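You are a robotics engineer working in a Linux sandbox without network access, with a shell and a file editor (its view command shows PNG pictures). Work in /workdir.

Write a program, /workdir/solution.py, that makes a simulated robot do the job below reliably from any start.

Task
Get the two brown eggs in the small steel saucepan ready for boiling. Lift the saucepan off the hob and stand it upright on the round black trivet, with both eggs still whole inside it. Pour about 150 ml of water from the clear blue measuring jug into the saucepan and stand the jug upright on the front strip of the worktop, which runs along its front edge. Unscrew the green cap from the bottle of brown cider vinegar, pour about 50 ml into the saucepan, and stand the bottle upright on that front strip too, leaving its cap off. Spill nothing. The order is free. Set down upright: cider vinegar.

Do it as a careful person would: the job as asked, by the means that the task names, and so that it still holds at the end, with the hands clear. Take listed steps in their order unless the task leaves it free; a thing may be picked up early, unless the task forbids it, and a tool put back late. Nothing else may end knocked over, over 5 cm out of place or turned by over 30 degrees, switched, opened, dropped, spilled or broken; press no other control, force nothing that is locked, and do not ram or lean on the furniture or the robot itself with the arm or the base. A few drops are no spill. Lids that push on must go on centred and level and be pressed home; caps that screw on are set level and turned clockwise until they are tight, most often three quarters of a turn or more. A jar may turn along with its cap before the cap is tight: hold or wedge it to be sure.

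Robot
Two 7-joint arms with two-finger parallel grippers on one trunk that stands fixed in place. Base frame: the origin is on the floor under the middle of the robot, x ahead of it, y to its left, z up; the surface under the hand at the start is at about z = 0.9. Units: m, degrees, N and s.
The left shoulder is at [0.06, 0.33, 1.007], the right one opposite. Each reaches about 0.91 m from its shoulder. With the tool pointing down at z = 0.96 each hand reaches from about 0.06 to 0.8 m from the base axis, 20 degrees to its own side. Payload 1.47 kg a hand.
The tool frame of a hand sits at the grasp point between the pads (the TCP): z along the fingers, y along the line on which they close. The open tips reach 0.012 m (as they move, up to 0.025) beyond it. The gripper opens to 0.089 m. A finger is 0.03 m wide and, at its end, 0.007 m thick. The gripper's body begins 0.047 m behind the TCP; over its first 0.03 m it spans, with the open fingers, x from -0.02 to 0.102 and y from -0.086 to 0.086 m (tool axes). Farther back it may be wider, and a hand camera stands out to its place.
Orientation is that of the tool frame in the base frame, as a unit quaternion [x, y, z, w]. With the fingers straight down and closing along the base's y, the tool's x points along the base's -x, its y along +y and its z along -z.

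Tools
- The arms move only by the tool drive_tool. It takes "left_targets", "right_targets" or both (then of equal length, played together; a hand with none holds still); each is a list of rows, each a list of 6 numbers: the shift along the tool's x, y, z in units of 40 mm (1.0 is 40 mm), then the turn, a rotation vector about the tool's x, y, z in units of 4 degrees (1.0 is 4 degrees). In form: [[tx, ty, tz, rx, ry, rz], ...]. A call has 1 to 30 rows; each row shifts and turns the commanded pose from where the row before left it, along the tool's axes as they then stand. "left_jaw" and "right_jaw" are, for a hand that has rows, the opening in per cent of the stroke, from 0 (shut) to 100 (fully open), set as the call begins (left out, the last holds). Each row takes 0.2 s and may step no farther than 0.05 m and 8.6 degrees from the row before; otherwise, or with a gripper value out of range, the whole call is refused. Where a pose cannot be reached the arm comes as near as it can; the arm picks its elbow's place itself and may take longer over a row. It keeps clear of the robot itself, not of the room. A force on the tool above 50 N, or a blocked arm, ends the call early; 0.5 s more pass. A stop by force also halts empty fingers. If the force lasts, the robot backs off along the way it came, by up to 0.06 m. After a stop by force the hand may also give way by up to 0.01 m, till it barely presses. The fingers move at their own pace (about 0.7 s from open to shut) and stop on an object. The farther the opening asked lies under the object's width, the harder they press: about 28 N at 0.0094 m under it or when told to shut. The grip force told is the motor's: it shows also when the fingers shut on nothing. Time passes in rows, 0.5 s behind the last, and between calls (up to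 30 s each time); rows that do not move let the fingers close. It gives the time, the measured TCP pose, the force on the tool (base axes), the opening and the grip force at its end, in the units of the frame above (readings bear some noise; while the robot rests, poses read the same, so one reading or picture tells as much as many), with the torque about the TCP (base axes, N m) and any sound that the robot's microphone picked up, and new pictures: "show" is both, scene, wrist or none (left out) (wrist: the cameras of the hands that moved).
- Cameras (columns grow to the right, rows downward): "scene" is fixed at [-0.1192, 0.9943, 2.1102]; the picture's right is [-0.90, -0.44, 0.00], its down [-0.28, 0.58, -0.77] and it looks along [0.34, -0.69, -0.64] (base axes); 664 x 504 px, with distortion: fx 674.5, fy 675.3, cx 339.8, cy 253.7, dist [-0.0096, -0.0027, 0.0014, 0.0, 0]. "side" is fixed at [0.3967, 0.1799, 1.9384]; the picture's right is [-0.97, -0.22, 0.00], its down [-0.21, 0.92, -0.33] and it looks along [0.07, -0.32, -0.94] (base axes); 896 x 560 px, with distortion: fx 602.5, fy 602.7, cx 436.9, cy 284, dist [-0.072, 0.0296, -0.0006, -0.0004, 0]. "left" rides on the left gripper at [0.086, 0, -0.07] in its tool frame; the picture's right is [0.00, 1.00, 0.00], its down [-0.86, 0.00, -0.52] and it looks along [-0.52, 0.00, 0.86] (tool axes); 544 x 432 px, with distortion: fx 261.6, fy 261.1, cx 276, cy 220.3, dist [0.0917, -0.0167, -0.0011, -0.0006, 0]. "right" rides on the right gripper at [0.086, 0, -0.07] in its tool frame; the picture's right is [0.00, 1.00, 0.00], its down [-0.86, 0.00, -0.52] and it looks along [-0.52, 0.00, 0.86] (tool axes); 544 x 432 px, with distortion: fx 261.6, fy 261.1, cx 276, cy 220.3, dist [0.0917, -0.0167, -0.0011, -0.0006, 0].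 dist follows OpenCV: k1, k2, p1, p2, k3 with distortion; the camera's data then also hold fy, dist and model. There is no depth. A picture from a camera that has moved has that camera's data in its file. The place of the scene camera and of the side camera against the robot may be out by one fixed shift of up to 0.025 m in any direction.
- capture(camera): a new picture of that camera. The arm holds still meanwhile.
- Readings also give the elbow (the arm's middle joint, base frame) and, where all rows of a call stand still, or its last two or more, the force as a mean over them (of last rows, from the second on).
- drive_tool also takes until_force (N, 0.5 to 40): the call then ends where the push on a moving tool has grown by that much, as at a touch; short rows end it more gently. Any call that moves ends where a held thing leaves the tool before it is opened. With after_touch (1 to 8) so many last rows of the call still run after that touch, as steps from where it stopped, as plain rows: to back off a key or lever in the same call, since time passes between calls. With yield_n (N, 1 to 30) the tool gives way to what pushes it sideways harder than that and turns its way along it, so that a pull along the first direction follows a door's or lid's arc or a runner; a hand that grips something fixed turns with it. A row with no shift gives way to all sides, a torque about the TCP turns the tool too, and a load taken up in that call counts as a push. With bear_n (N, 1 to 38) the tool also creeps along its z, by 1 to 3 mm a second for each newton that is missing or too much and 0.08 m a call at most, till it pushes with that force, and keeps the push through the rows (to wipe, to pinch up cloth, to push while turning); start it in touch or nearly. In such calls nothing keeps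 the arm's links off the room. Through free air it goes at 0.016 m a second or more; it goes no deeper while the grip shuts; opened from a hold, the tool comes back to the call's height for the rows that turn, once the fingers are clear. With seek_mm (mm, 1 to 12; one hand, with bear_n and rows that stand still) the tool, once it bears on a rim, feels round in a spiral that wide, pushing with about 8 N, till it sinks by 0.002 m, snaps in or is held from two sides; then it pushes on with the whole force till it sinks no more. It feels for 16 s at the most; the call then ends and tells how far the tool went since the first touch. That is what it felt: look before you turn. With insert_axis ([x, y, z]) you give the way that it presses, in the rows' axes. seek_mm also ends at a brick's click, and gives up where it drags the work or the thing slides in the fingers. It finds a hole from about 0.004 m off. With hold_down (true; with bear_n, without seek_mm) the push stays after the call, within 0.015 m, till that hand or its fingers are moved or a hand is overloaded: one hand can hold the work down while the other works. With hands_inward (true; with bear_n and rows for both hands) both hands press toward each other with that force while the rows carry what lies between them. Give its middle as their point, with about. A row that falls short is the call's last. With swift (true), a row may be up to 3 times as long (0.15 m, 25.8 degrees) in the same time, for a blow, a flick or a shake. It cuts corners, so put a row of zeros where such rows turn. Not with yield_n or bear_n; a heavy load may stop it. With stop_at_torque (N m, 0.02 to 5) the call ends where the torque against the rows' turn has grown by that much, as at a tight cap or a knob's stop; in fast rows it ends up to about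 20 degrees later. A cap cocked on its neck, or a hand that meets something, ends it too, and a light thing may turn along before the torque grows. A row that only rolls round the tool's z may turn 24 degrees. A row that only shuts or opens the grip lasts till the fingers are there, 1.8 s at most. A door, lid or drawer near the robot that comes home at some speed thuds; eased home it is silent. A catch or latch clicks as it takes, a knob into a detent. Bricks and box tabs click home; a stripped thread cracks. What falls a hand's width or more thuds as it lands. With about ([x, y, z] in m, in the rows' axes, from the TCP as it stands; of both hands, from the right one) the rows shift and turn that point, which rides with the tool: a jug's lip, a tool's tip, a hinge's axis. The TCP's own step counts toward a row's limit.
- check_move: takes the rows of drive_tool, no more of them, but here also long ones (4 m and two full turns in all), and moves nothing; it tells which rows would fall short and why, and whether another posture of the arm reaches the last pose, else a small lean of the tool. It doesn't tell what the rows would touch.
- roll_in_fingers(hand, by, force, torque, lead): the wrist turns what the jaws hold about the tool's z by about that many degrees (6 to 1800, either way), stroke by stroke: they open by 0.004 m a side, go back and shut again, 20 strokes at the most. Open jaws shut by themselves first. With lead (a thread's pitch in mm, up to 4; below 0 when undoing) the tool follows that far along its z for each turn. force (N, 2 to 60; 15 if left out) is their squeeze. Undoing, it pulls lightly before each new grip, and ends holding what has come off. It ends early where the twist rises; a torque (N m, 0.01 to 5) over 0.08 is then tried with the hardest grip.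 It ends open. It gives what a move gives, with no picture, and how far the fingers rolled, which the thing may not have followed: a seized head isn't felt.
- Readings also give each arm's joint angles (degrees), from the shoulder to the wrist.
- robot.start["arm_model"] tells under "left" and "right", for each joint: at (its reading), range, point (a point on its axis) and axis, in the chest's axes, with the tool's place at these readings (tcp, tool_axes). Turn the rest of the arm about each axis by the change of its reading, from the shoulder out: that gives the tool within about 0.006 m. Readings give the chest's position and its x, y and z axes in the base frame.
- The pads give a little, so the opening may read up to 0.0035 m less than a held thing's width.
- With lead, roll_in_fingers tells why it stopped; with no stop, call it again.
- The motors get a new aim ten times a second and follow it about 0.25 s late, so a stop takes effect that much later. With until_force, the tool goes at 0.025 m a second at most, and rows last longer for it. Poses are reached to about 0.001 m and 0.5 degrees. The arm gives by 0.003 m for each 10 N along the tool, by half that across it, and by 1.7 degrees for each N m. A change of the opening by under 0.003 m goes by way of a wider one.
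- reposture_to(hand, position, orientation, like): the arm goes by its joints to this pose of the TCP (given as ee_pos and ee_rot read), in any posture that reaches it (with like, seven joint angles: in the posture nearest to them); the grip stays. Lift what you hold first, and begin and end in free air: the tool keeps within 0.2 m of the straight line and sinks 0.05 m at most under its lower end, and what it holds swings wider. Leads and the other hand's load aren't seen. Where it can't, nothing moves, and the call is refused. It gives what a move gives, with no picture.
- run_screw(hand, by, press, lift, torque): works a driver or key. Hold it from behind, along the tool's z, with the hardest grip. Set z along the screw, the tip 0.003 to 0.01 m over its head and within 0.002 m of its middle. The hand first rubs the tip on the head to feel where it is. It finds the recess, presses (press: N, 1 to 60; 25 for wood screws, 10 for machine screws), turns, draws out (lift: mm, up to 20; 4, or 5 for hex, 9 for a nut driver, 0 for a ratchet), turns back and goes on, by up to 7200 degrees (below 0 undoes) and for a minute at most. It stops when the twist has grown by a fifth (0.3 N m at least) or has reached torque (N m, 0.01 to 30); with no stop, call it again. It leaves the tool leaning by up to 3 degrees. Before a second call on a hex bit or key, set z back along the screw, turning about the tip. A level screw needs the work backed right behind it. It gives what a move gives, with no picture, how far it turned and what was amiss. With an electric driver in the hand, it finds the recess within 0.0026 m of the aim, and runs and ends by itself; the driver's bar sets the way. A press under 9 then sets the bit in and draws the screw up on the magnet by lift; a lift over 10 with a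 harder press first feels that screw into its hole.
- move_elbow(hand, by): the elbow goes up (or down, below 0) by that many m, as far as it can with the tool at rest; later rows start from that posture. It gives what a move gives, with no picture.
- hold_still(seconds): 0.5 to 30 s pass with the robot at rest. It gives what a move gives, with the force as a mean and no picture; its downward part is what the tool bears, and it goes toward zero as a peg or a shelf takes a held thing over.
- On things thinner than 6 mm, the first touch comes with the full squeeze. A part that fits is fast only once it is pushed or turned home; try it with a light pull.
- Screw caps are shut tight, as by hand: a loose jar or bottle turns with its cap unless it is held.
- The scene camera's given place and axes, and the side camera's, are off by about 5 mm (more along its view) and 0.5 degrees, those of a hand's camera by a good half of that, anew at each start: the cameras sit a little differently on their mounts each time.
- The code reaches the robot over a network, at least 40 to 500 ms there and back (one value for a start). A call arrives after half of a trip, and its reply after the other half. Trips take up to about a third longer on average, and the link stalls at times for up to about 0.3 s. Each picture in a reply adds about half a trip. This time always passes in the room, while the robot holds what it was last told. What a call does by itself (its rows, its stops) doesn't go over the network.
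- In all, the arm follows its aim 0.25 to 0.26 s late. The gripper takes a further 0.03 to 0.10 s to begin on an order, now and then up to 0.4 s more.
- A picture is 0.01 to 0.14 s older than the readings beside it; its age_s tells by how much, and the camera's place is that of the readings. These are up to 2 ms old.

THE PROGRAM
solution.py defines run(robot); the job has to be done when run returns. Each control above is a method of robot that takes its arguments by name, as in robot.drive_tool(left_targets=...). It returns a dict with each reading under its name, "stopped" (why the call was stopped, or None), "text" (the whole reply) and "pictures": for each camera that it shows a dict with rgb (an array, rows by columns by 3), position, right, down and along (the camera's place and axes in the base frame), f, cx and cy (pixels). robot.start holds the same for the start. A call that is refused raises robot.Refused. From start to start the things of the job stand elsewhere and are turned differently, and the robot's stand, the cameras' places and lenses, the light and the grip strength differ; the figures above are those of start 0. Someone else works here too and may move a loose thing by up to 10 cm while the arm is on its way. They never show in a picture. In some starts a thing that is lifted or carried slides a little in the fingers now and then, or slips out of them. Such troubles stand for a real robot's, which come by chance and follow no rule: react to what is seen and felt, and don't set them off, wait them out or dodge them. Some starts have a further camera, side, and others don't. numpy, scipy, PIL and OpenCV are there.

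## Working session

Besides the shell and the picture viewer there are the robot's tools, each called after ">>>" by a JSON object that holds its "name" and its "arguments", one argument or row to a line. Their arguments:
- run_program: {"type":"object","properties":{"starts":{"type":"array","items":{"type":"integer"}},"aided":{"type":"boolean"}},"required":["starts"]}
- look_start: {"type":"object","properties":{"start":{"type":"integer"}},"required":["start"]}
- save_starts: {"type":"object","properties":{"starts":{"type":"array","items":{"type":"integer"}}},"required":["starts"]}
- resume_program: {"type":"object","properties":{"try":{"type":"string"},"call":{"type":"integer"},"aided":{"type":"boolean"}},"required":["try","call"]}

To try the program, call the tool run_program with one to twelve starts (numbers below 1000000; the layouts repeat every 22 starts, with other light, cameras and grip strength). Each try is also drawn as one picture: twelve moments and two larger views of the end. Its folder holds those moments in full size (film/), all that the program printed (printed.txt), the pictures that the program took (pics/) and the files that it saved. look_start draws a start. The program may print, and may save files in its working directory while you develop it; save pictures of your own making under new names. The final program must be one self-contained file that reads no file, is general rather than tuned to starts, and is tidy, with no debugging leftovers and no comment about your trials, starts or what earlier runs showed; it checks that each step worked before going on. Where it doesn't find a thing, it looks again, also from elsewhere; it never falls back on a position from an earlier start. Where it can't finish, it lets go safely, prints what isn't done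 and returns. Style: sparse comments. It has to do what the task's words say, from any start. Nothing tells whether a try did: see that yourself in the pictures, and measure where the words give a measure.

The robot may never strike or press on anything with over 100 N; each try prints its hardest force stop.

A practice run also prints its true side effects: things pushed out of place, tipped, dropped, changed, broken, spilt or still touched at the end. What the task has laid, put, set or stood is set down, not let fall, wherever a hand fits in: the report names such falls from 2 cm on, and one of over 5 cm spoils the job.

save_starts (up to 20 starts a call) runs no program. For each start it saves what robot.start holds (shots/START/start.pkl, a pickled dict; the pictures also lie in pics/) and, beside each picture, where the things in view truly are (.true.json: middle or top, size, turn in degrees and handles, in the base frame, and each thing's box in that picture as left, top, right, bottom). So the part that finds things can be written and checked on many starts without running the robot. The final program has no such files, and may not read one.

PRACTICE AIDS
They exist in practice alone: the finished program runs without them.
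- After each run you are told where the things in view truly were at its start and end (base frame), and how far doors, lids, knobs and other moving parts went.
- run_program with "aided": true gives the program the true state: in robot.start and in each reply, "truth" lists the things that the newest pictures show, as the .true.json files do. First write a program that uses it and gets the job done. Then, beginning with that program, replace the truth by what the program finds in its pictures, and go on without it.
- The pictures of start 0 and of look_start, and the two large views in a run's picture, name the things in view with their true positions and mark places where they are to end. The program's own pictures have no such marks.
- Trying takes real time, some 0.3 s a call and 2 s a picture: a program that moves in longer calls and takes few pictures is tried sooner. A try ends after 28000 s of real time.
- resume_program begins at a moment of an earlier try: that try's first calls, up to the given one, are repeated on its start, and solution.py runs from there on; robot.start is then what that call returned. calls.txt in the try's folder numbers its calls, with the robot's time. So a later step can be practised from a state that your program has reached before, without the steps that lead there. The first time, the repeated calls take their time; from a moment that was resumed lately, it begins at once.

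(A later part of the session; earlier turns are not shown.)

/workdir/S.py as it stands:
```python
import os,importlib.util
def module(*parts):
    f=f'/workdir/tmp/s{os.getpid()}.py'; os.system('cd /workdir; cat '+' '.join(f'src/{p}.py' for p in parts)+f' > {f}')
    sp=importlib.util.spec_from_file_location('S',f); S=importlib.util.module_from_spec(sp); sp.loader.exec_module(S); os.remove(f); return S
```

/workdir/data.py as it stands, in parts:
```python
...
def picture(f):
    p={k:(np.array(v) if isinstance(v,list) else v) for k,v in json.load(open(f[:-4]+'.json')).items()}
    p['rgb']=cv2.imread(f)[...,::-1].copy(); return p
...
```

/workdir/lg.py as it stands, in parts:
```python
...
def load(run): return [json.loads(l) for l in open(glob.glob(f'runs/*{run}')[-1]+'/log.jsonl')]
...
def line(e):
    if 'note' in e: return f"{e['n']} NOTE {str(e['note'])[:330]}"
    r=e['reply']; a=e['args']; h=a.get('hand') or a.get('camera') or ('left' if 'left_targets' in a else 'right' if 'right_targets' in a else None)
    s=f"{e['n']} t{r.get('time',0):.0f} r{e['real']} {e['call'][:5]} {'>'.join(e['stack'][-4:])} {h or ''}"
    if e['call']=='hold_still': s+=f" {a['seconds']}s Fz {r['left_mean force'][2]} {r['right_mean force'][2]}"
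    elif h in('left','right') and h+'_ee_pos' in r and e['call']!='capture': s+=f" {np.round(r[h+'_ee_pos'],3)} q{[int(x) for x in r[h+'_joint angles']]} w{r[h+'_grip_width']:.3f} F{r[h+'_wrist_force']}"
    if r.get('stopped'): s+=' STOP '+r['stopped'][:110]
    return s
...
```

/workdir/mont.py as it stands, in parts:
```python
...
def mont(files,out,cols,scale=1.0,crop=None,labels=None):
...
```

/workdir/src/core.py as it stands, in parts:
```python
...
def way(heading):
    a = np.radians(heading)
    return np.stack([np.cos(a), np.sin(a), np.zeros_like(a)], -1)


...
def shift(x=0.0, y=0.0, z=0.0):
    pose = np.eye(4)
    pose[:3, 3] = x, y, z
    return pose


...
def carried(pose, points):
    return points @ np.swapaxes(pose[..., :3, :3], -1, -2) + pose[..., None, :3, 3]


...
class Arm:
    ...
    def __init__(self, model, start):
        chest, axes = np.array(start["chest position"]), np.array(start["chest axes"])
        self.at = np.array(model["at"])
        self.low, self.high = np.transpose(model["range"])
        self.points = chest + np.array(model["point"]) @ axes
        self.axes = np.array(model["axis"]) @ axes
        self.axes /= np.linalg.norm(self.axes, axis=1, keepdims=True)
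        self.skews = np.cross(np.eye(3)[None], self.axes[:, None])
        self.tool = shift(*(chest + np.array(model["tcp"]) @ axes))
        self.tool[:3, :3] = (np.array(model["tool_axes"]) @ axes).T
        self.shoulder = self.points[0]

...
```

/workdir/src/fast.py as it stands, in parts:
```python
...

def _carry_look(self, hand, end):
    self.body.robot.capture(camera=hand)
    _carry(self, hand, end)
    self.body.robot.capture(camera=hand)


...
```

View /workdir/v/m.png

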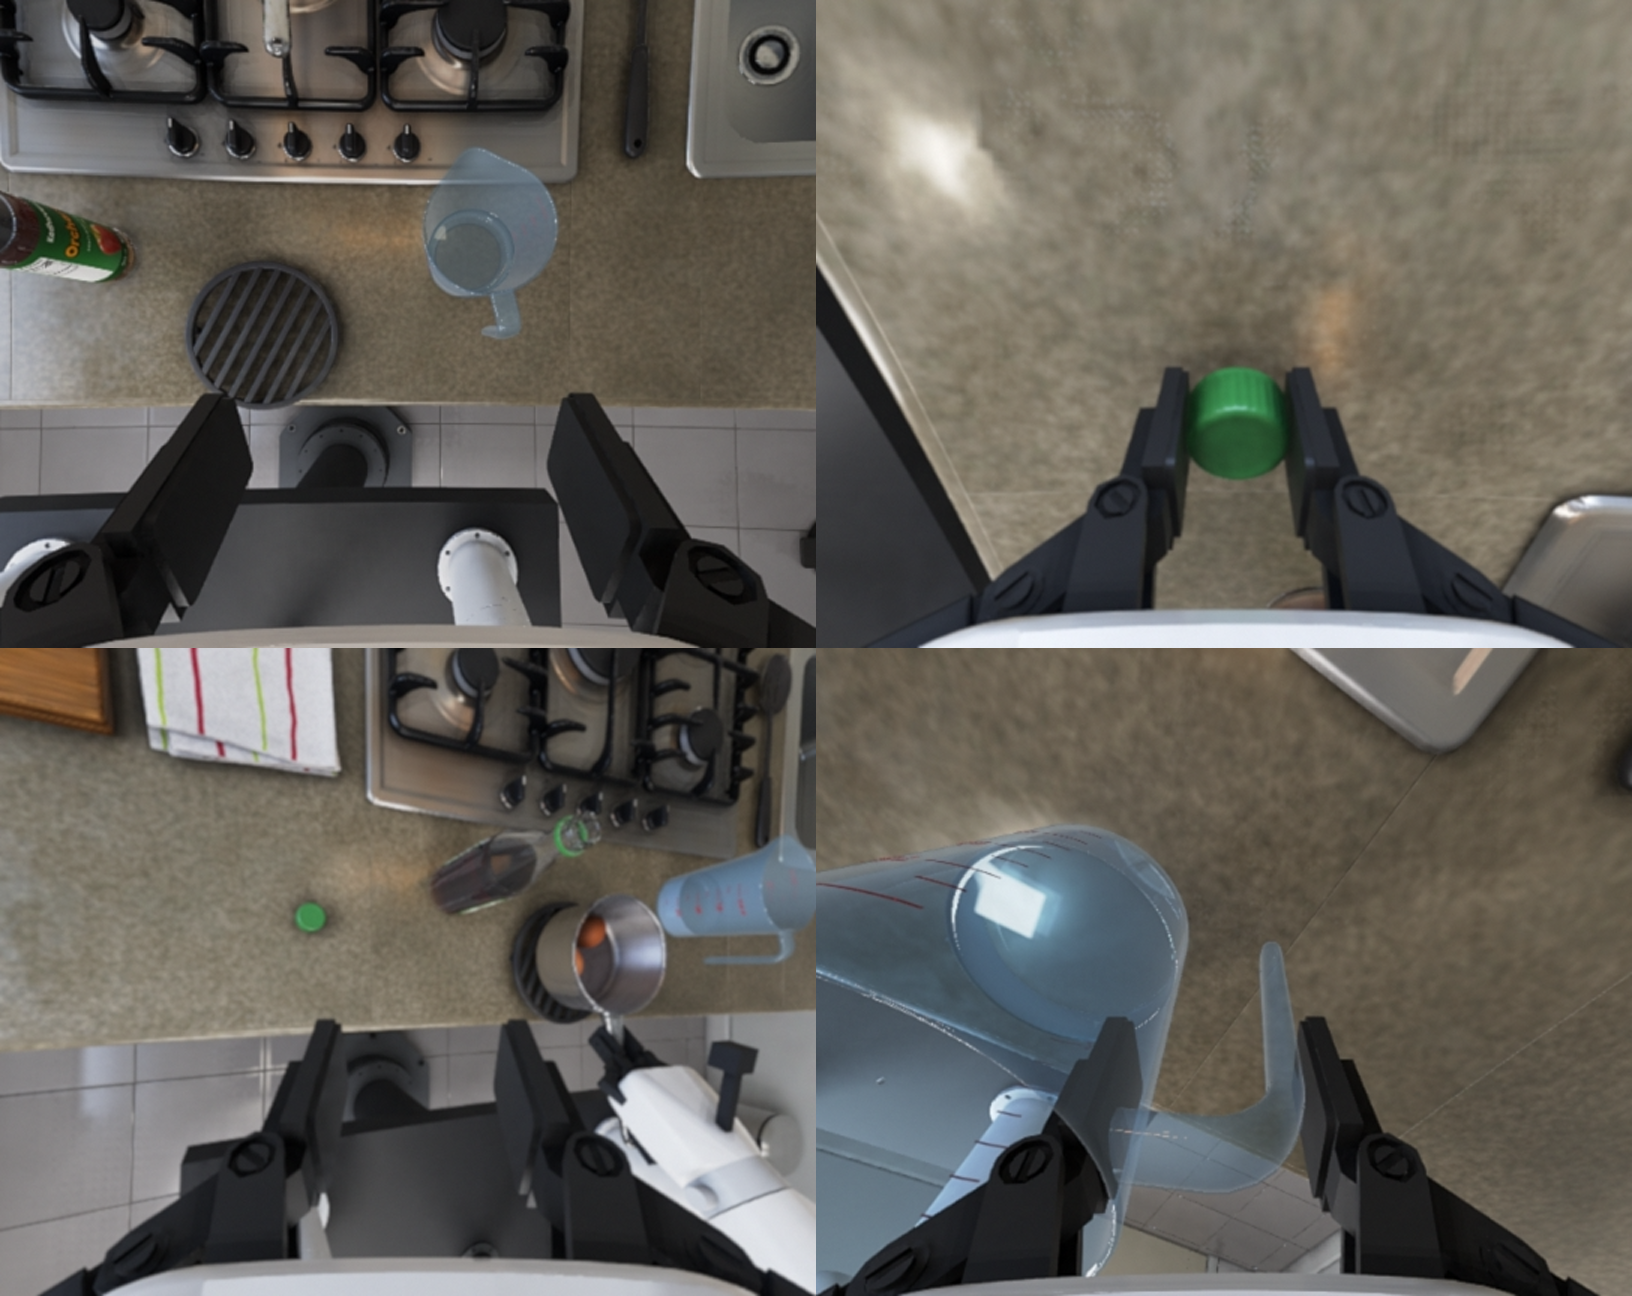

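```bash
cd /workdir && cat > src/vision.py <<'EOF'


# ---------------------------------------------------------------- pictures

def blur(image, sigma):
    return cv2.GaussianBlur(image, (0, 0), sigma)


def slopes(image):
    return [cv2.Sobel(image, cv2.CV_32F, *order, scale=1 / 8) for order in ((1, 0), (0, 1))]


def ramp(values, low, high):
    return np.clip((values - low) / (high - low), 0, 1)


class View:
    """A hand camera's picture, undistorted, as maps of edges and colours at any blur."""

    def __init__(self, picture):
        self.lens = np.array([[picture["f"], 0, picture["cx"]], [0, picture["fy"], picture["cy"]], [0, 0, 1]])
        self.size = picture["rgb"].shape[1::-1]
        source = cv2.initUndistortRectifyMap(self.lens, np.array(picture["dist"], float), None, self.lens, self.size, cv2.CV_32FC2)[0]
        rgb = cv2.remap(picture["rgb"].astype(np.float32), source, None, cv2.INTER_LINEAR, borderMode=cv2.BORDER_REPLICATE)
        self.logs = np.log(blur(rgb, 0.8) + 10)
        self.free_depth = np.where(np.all((source > 2) & (source < np.subtract(self.size, 3)), -1), 9, 0).astype(np.float32)
        camera = shift(*picture["position"])
        camera[:3, :3] = np.transpose([picture["right"], picture["down"], picture["along"]])
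        self.eye, self.to_camera = camera[:3, 3], np.linalg.inv(camera)
        self.maps = {}

    def pixels(self, in_camera):
        return in_camera[..., :2] / np.maximum(in_camera[..., 2:], 0.01) * np.diag(self.lens)[:2] + self.lens[:2, 2]

    def cover(self, free_depth, points):
        """Marks what lies behind the convex body that these points span as hidden."""
        in_camera = carried(self.to_camera, points)
        if in_camera[:, 2].min() > 0.01:
            mask = cv2.fillConvexPoly(np.zeros(free_depth.shape, np.uint8), cv2.convexHull(np.int32(self.pixels(in_camera))), 1)
            np.minimum(free_depth, in_camera[:, 2].mean(), out=free_depth, where=mask > 0)

    def map(self, cue, sigma):
        if (cue, sigma) not in self.maps:
            self.maps[cue, sigma] = self.make_map(cue, sigma)
        return self.maps[cue, sigma]

    def make_map(self, cue, sigma):
        """Edges give twice their direction, and steps in colour their direction, as complex numbers up to 1."""
        red, green, blue = np.moveaxis(self.logs, -1, 0)
        if cue == "edge":
            u, v = slopes(self.logs)
            uu, vv, uv = (blur((a * b).mean(-1), sigma) for a, b in ((u, u), (v, v), (u, v)))
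            return (uu - vv + 2j * uv) / (0.5 * (uu + vv + blur(uu + vv, 2 * sigma)) + 0.0006 / sigma)
        if cue == "green":
            return blur(ramp(green - np.maximum(red, blue), 0.1, 0.35), sigma)
        if cue == "orange":
            return blur(ramp(red - green, 0.3, 0.55) * ramp(green - blue, 0.05, 0.25), sigma)
        level, faint = {"bluer": (blue - red, 0.04), "darker": (-green, 0.1)}[cue]
        u, v = slopes(blur(level, sigma) * np.hypot(sigma, 1))
        power = u * u + v * v
        return -(u + 1j * v) / np.sqrt(0.5 * (power + blur(power, 2 * sigma)) + faint ** 2)

    def read(self, marks, feet, sigma, free_depth):
        """For each foot and mark, how well the picture agrees there, and the mark's weight if it is in sight."""
        to_camera = self.to_camera @ feet
        in_camera = carried(to_camera, marks.points)
        u, v = np.moveaxis(np.clip(self.pixels(in_camera), 0, np.subtract(self.size, 1.001)), -1, 0)
        field, i, j = self.map(marks.cue, sigma), v.astype(int), u.astype(int)
        a, b = v - i, u - j
        values = ((1 - a) * ((1 - b) * field[i, j] + b * field[i, j + 1])
                  + a * ((1 - b) * field[i + 1, j] + b * field[i + 1, j + 1]))
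        if marks.normals is not None:
            normals = marks.normals @ np.swapaxes(to_camera[:, :3, :3], 1, 2)
            across = normals[..., 0] - 1j * normals[..., 1]
            values = (values * (across / (np.abs(across) + 1e-12)) ** (2 if marks.cue == "edge" else 1)).real
        return values, marks.weights * ((in_camera[..., 2] > 0.02) & (in_camera[..., 2] < free_depth[i, j]))
EOF
cat > tv1.py <<'EOF'
import pickle,numpy as np,cv2
from S import module; S=module('core','vision')
from data import *; from mont import mont
from collections import namedtuple
M=namedtuple('M','cue points normals weights')
D=pickle.load(open('tmp/D.pkl','rb'))
rs=np.arange(0,.11,.001)
def acc(name,cue,zs,rs,ok,front=None):
    A=np.zeros((len(zs),len(rs))); W=A.copy()+1e-9; n=0
    for d in D:
        if name not in d['seen'] or d['tilt'][name]>1 or not ok(d): continue
        v=S.View(picture(d['file'])); F=d['things'][name]; eye=(np.linalg.inv(F)@np.r_[v.eye,1])[:3]
        if np.linalg.norm(eye)>.5: continue
        sp=S.way(np.arange(0,360,10.)); P=rs[None,:,None,None]*sp+zs[:,None,None,None]*S.UP; T=np.cross(S.UP,sp)
        N=np.cross(T,eye-P); w=np.ones(P.shape[:3])
        if front is not None: w=w*((sp@eye>0)==front)
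        v.free_depth[300:]=0
        val,w=v.read(M(cue,P.reshape(-1,3),N.reshape(1,-1,3),w.ravel()),F[None],1,v.free_depth)
        A+=(val*w).reshape(P.shape[:3]).sum(-1); W+=w.reshape(P.shape[:3]).sum(-1); n+=1
    A/=W; print(name,cue,front,n,'max',A.max().round(2),zs[A.argmax()//len(rs)].round(3),rs[A.argmax()%len(rs)].round(3))
    im=cv2.applyColorMap(np.uint8(np.clip(A[::-1]*150+110,0,255)),cv2.COLORMAP_JET); im=cv2.resize(im,None,fx=3,fy=3*(zs[1]-zs[0])/.001,interpolation=0)
    for z in np.arange(0,zs[-1],.02): y=int((zs[-1]-z)*3000+3); cv2.putText(im,f'{z*1000:.0f}',(0,y),0,.35,(0,0,0)); cv2.line(im,(20,y),(30,y),(0,0,0))
    for r in np.arange(0.02,rs[-1],.02): x=int(r*3000+1); cv2.putText(im,f'{r*1000:.0f}',(x,im.shape[0]-8),0,.35,(0,0,0)); cv2.line(im,(x,0),(x,im.shape[0]),(0,0,0))
    cv2.putText(im,f'{name} {cue} {front}',(40,14),0,.45,(0,0,0))
    return im
free=lambda d:'_carry_look' not in d['stack'] and '_dose' not in d['stack'] and d['start']%2==1
open_triv=lambda d:free(d) and d['things']['pan'][2,3]>.94 and np.linalg.norm((d['things']['pan']-d['things']['trivet'])[:2,3])>.2
ims=[]
for fr in(True,False):
    ims+=[acc('trivet','edge',np.arange(-.02,.06,.002),rs,open_triv,fr),acc('trivet','darker',np.arange(-.02,.06,.002),rs,open_triv,fr),acc('pan','edge',np.arange(-.02,.11,.002),rs,free,fr),acc('jug','edge',np.arange(-.02,.17,.002),rs[:90],free,fr),acc('jug','bluer',np.arange(-.02,.17,.002),rs[:90],free,fr),acc('bottle','edge',np.arange(-.02,.25,.002),rs[:60],lambda d:free(d) and not d['capped'],fr)]
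cv2.imwrite('v/m.png',np.vstack([np.hstack([cv2.copyMakeBorder(i,810-i.shape[0],0,0,4,0) for i in row]) for row in(ims[:6],ims[6:])]))
EOF
time python3 tv1.py
```

```text
trivet edge True 47 max 0.24 0.016 0.088Traceback (most recent call last):
  File "/workdir/tv1.py", line 30, in <module>
    ims+=[acc('trivet','edge',np.arange(-.02,.06,.002),rs,open_triv,fr),acc('trivet','darker',np.arange(-.02,.06,.002),rs,open_triv,fr),acc('pan','edge',np.arange(-.02,.11,.002),rs,free,fr),acc('jug','edge',np.arange(-.02,.17,.002),rs[:90],free,fr),acc('jug','bluer',np.arange(-.02,.17,.002),rs[:90],free,fr),acc('bottle','edge',np.arange(-.02,.25,.002),rs[:60],lambda d:free(d) and not d['capped'],fr)]
                                                                        ~~~^^^^^^^^^^^^^^^^^^^^^^^^^^^^^^^^^^^^^^^^^^^^^^^^^^^^^^^^^^^^
  File "/workdir/tv1.py", line 18, in acc
    val,w=v.read(M(cue,P.reshape(-1,3),N.reshape(1,-1,3),w.ravel()),F[None],1,v.free_depth)
          ~~~~~~^^^^^^^^^^^^^^^^^^^^^^^^^^^^^^^^^^^^^^^^^^^^^^^^^^^^^^^^^^^^^^^^^^^^^^^^^^^
  File "/workdir/tmp/s3499.py", line 505, in read
  File "/workdir/tmp/s3499.py", line 481, in map
  File "/workdir/tmp/s3499.py", line 496, in make_map
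  File "/workdir/tmp/s3499.py", line 447, in slopes
cv2.error: OpenCV(4.12.0) /io/opencv/modules/imgproc/src/filter.simd.hpp:3096: error: (-213:The function/feature is not implemented) Unsupported combination of buffer format (=6), and destination format (=5) in function 'getLinearColumnFilter'


real	0m9.693s
user	0m16.300s
sys	0m0.500s
```

View /workdir/v/m.png

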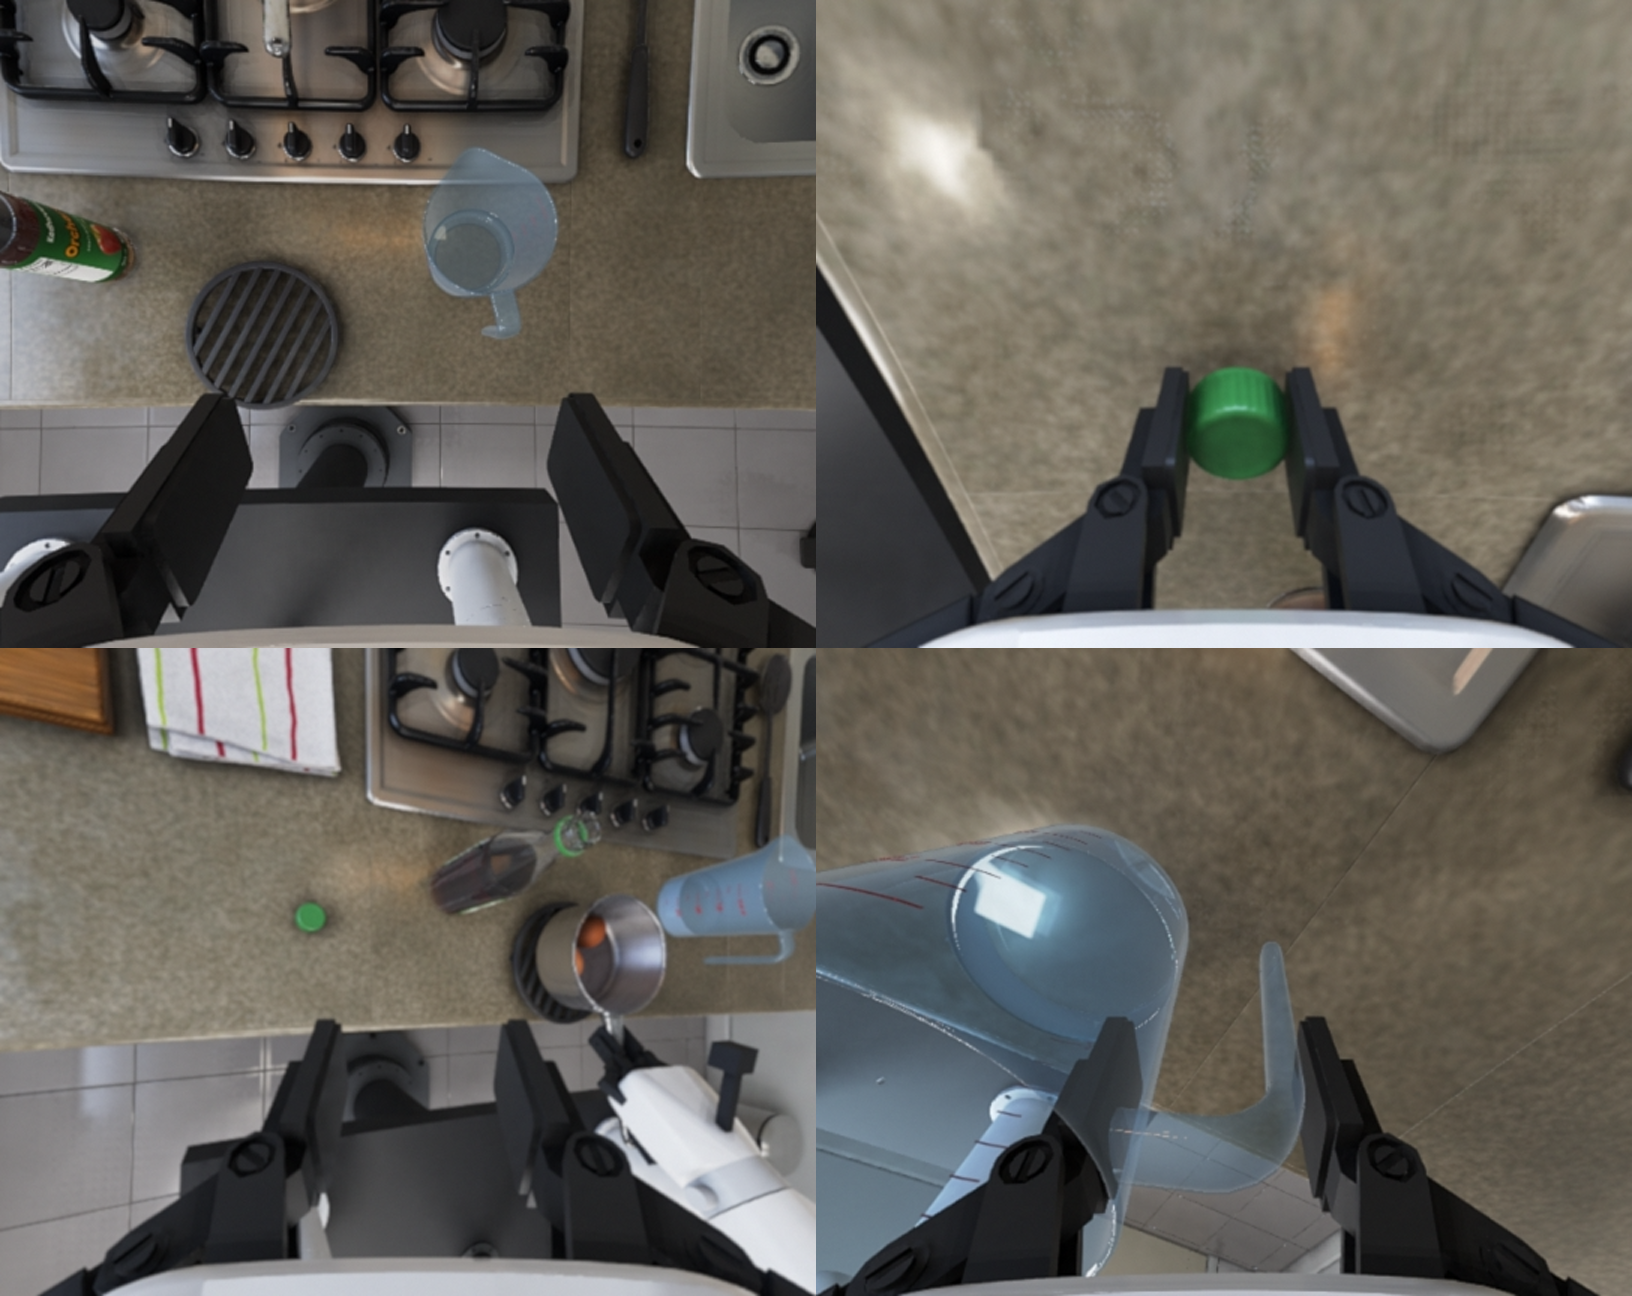

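```bash
cd /workdir && sed -i 's/blur(level, sigma) \* np.hypot(sigma, 1))/blur(level, sigma) * (sigma ** 2 + 1) ** 0.5)/; s/+ 0.0006 \/ sigma)/+ 0.0003 \/ sigma)/' src/vision.py && rm v/m.png; time python3 tv1.py
```

```text
trivet edge True 47 max 0.25 0.016 0.088
trivet darker True 47 max 0.25 0.044 0.003
pan edge True 98 max 0.67 0.076 0.071
jug edge True 84 max 0.77 -0.0 0.049
jug bluer True 84 max 0.74 0.004 0.051
bottle edge True 65 max 0.63 0.216 0.014
trivet edge False 47 max 0.28 0.01 0.022
trivet darker False 47 max 0.32 0.006 0.094
pan edge False 98 max 0.72 0.078 0.072
jug edge False 84 max 0.6 0.042 0.047
jug bluer False 84 max 0.62 0.148 0.059
bottle edge False 65 max 0.53 0.142 0.026
real	3m20.018s
user	5m43.431s
sys	0m6.004s
```

View /workdir/v/m.png

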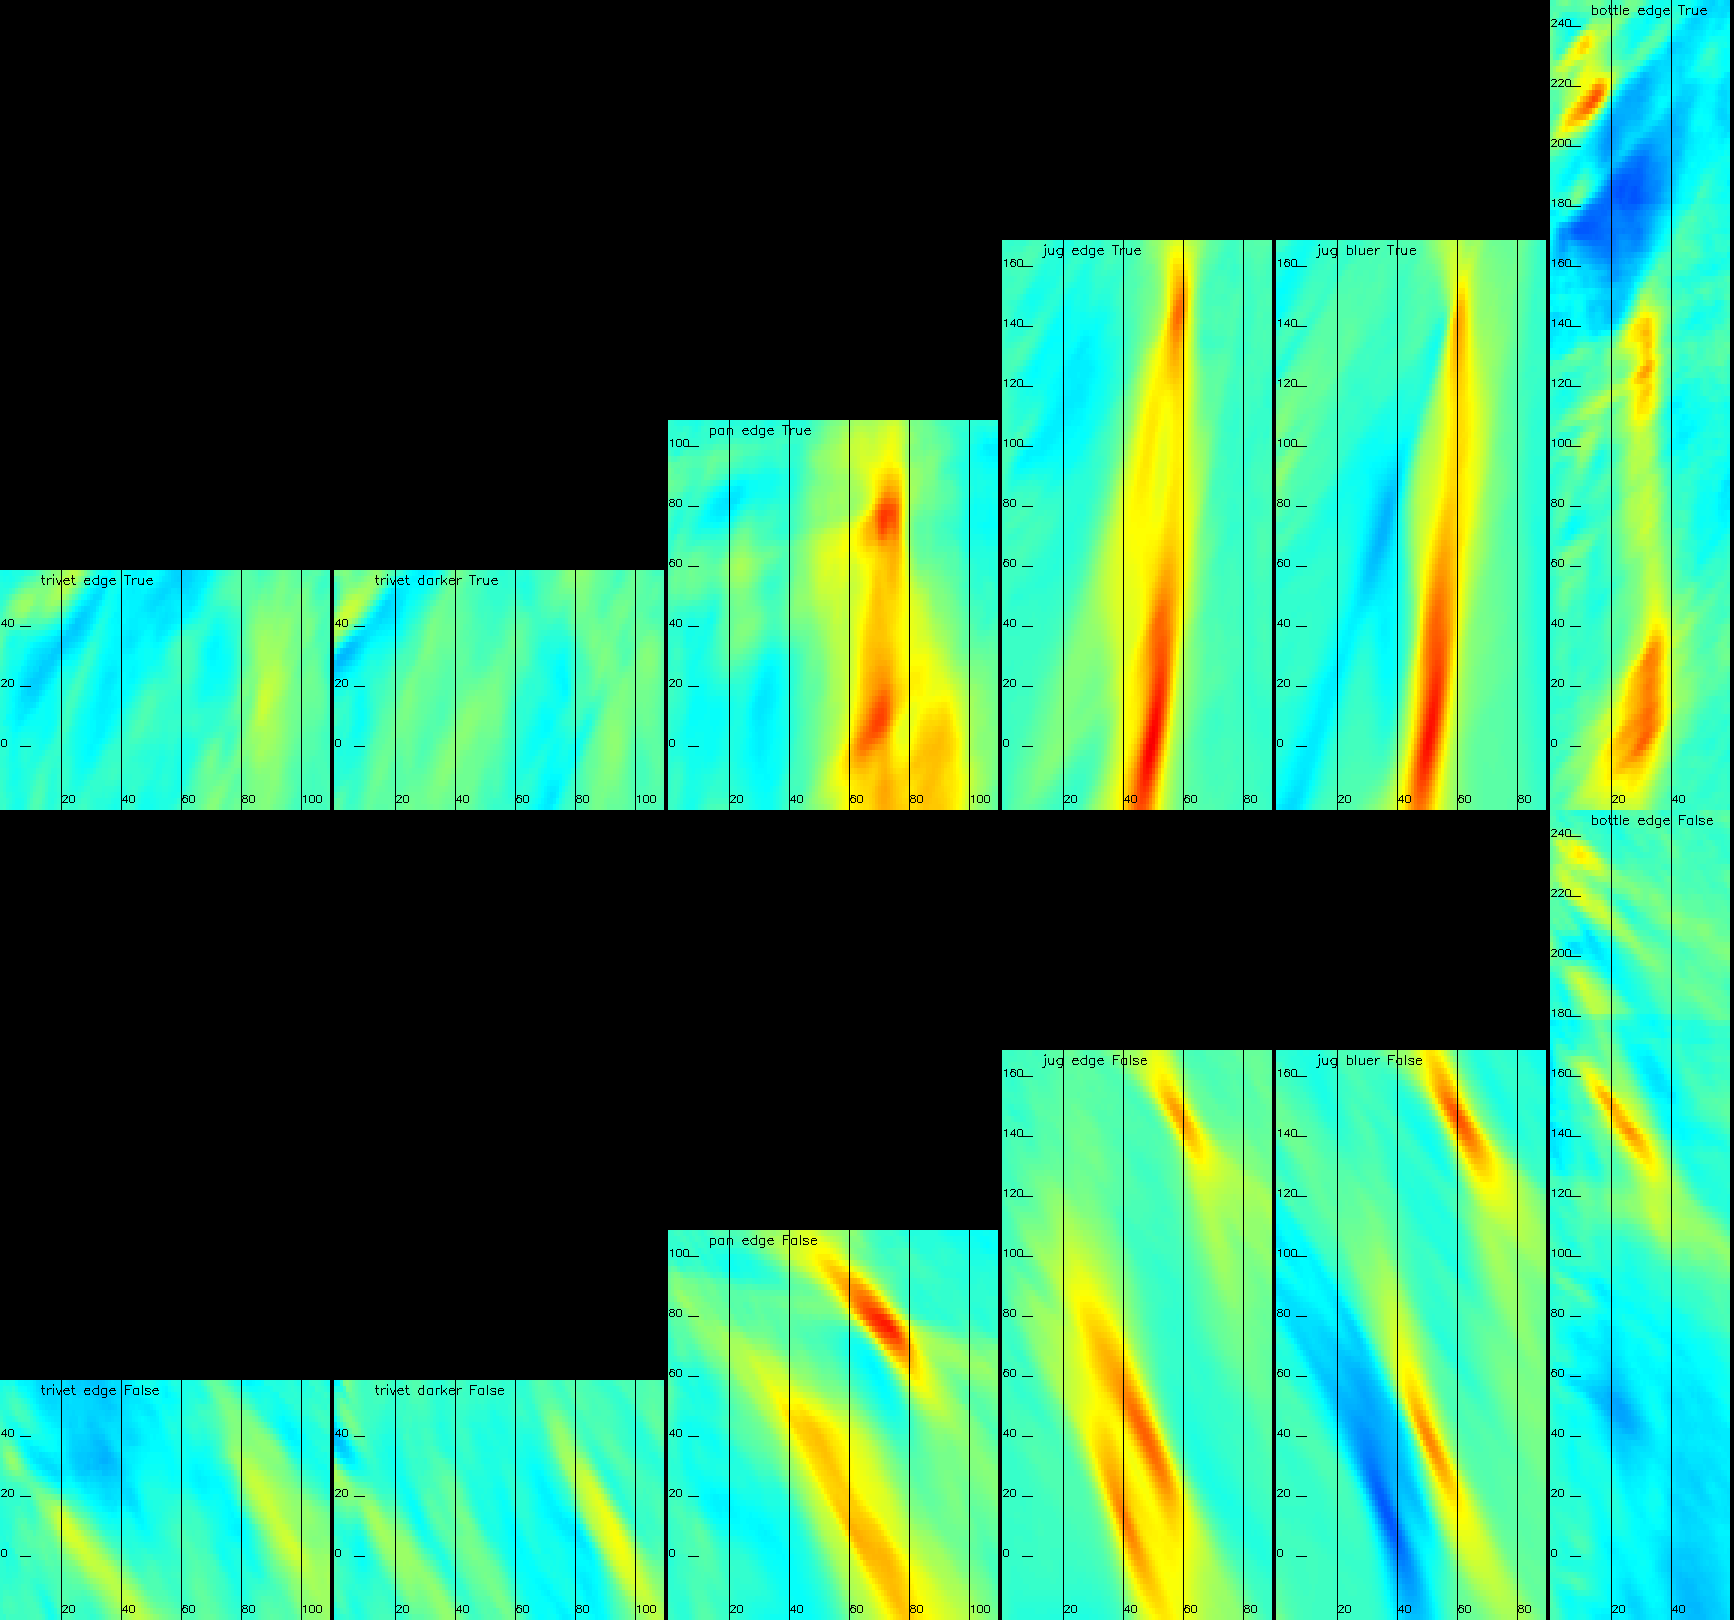

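```bash
cd /workdir && cat > tv2.py <<'EOF'
import pickle,numpy as np,cv2
from S import module; S=module('core','vision')
from data import *; from mont import mont
D=pickle.load(open('tmp/D.pkl','rb'))
# mean rectified colour/edge maps of the jug's rim plane and its mid plane, and the pan's handle plane
def mean(name,o,ex,ey,xr,yr,ok,res=.0005):
    xs=np.arange(*xr,res); ys=np.arange(yr[1],yr[0],-res); P=np.array(o)+xs[None,:,None]*np.array(ex)+ys[:,None,None]*np.array(ey); A=0;W=1e-6;n=0
    for d in D:
        if name not in d['seen'] or d['tilt'][name]>1 or '_carry_look' in d['stack'] or '_dose' in d['stack']: continue
        p=json.load(open(d['file'][:-4]+'.json')); F=d['things'][name]; eye=(np.linalg.inv(F)@np.r_[p['position'],1])[:3]
        if not ok(eye): continue
        v=S.View(picture(d['file'])); uv=v.pixels(S.carried(v.to_camera@F,P.reshape(-1,3))).reshape(*P.shape[:2],2).astype(np.float32)
        v.free_depth[270:]=0; w=cv2.remap(v.free_depth,uv,None,0)>0
        u_,v_=S.slopes(v.logs); g=np.sqrt((u_**2+v_**2).mean(-1)); g=g/(S.blur(g,4)+.01)
        A=A+cv2.remap(g,uv,None,1)*w; W=W+w; n+=1
    im=cv2.cvtColor(np.uint8(np.clip(A/W*150,0,255)),8); print(name,n)
    for x in np.arange(np.ceil(xr[0]/.02)*.02,xr[1],.02): u=int((x-xr[0])/res); cv2.line(im,(u,0),(u,im.shape[0]),(90,60,0)); cv2.putText(im,f'{x*1000:.0f}',(u,10),0,.35,(0,255,255))
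    for y in np.arange(np.ceil(yr[0]/.02)*.02,yr[1],.02): u=int((yr[1]-y)/res); cv2.line(im,(0,u),(im.shape[1],u),(90,60,0)); cv2.putText(im,f'{y*1000:.0f}',(0,u),0,.35,(0,255,255))
    return im
n=np.linalg.norm
ims=[mean('jug',(0,0,.145),(1,0,0),(0,1,0),(-.09,.12),(-.08,.08),lambda e:n(e[:2])<.2 and e[2]>.25 and n(e)<.55),
 mean('jug',(0,0,0),(1,0,0),(0,0,1),(-.09,.12),(-.01,.16),lambda e:abs(e[1])>.5*abs(e[2]-.07) and abs(e[1])>1.5*abs(e[0]-.09) and n(e)<.6),
 mean('pan',(0,0,.06-.15*.078),(1,0,.15),(0,1,0),(.04,.25),(-.04,.04),lambda e:n(e-[.15,0,0])<.45 and abs(e[1])<.2),
 mean('bottle',(0,0,0),(1,0,0),(0,0,1),(-.06,.06),(-.01,.25),lambda e:abs(e[1])>1.2*abs(e[0]) and e[2]<.36 and n(e)<.45)]
mont(ims,'v/m.png',4,1)
EOF
rm v/m.png; time python3 tv2.py
```

```text
jug 150
jug 49
pan 91
bottle 103
real	0m35.270s
user	1m2.608s
sys	0m1.953s
```

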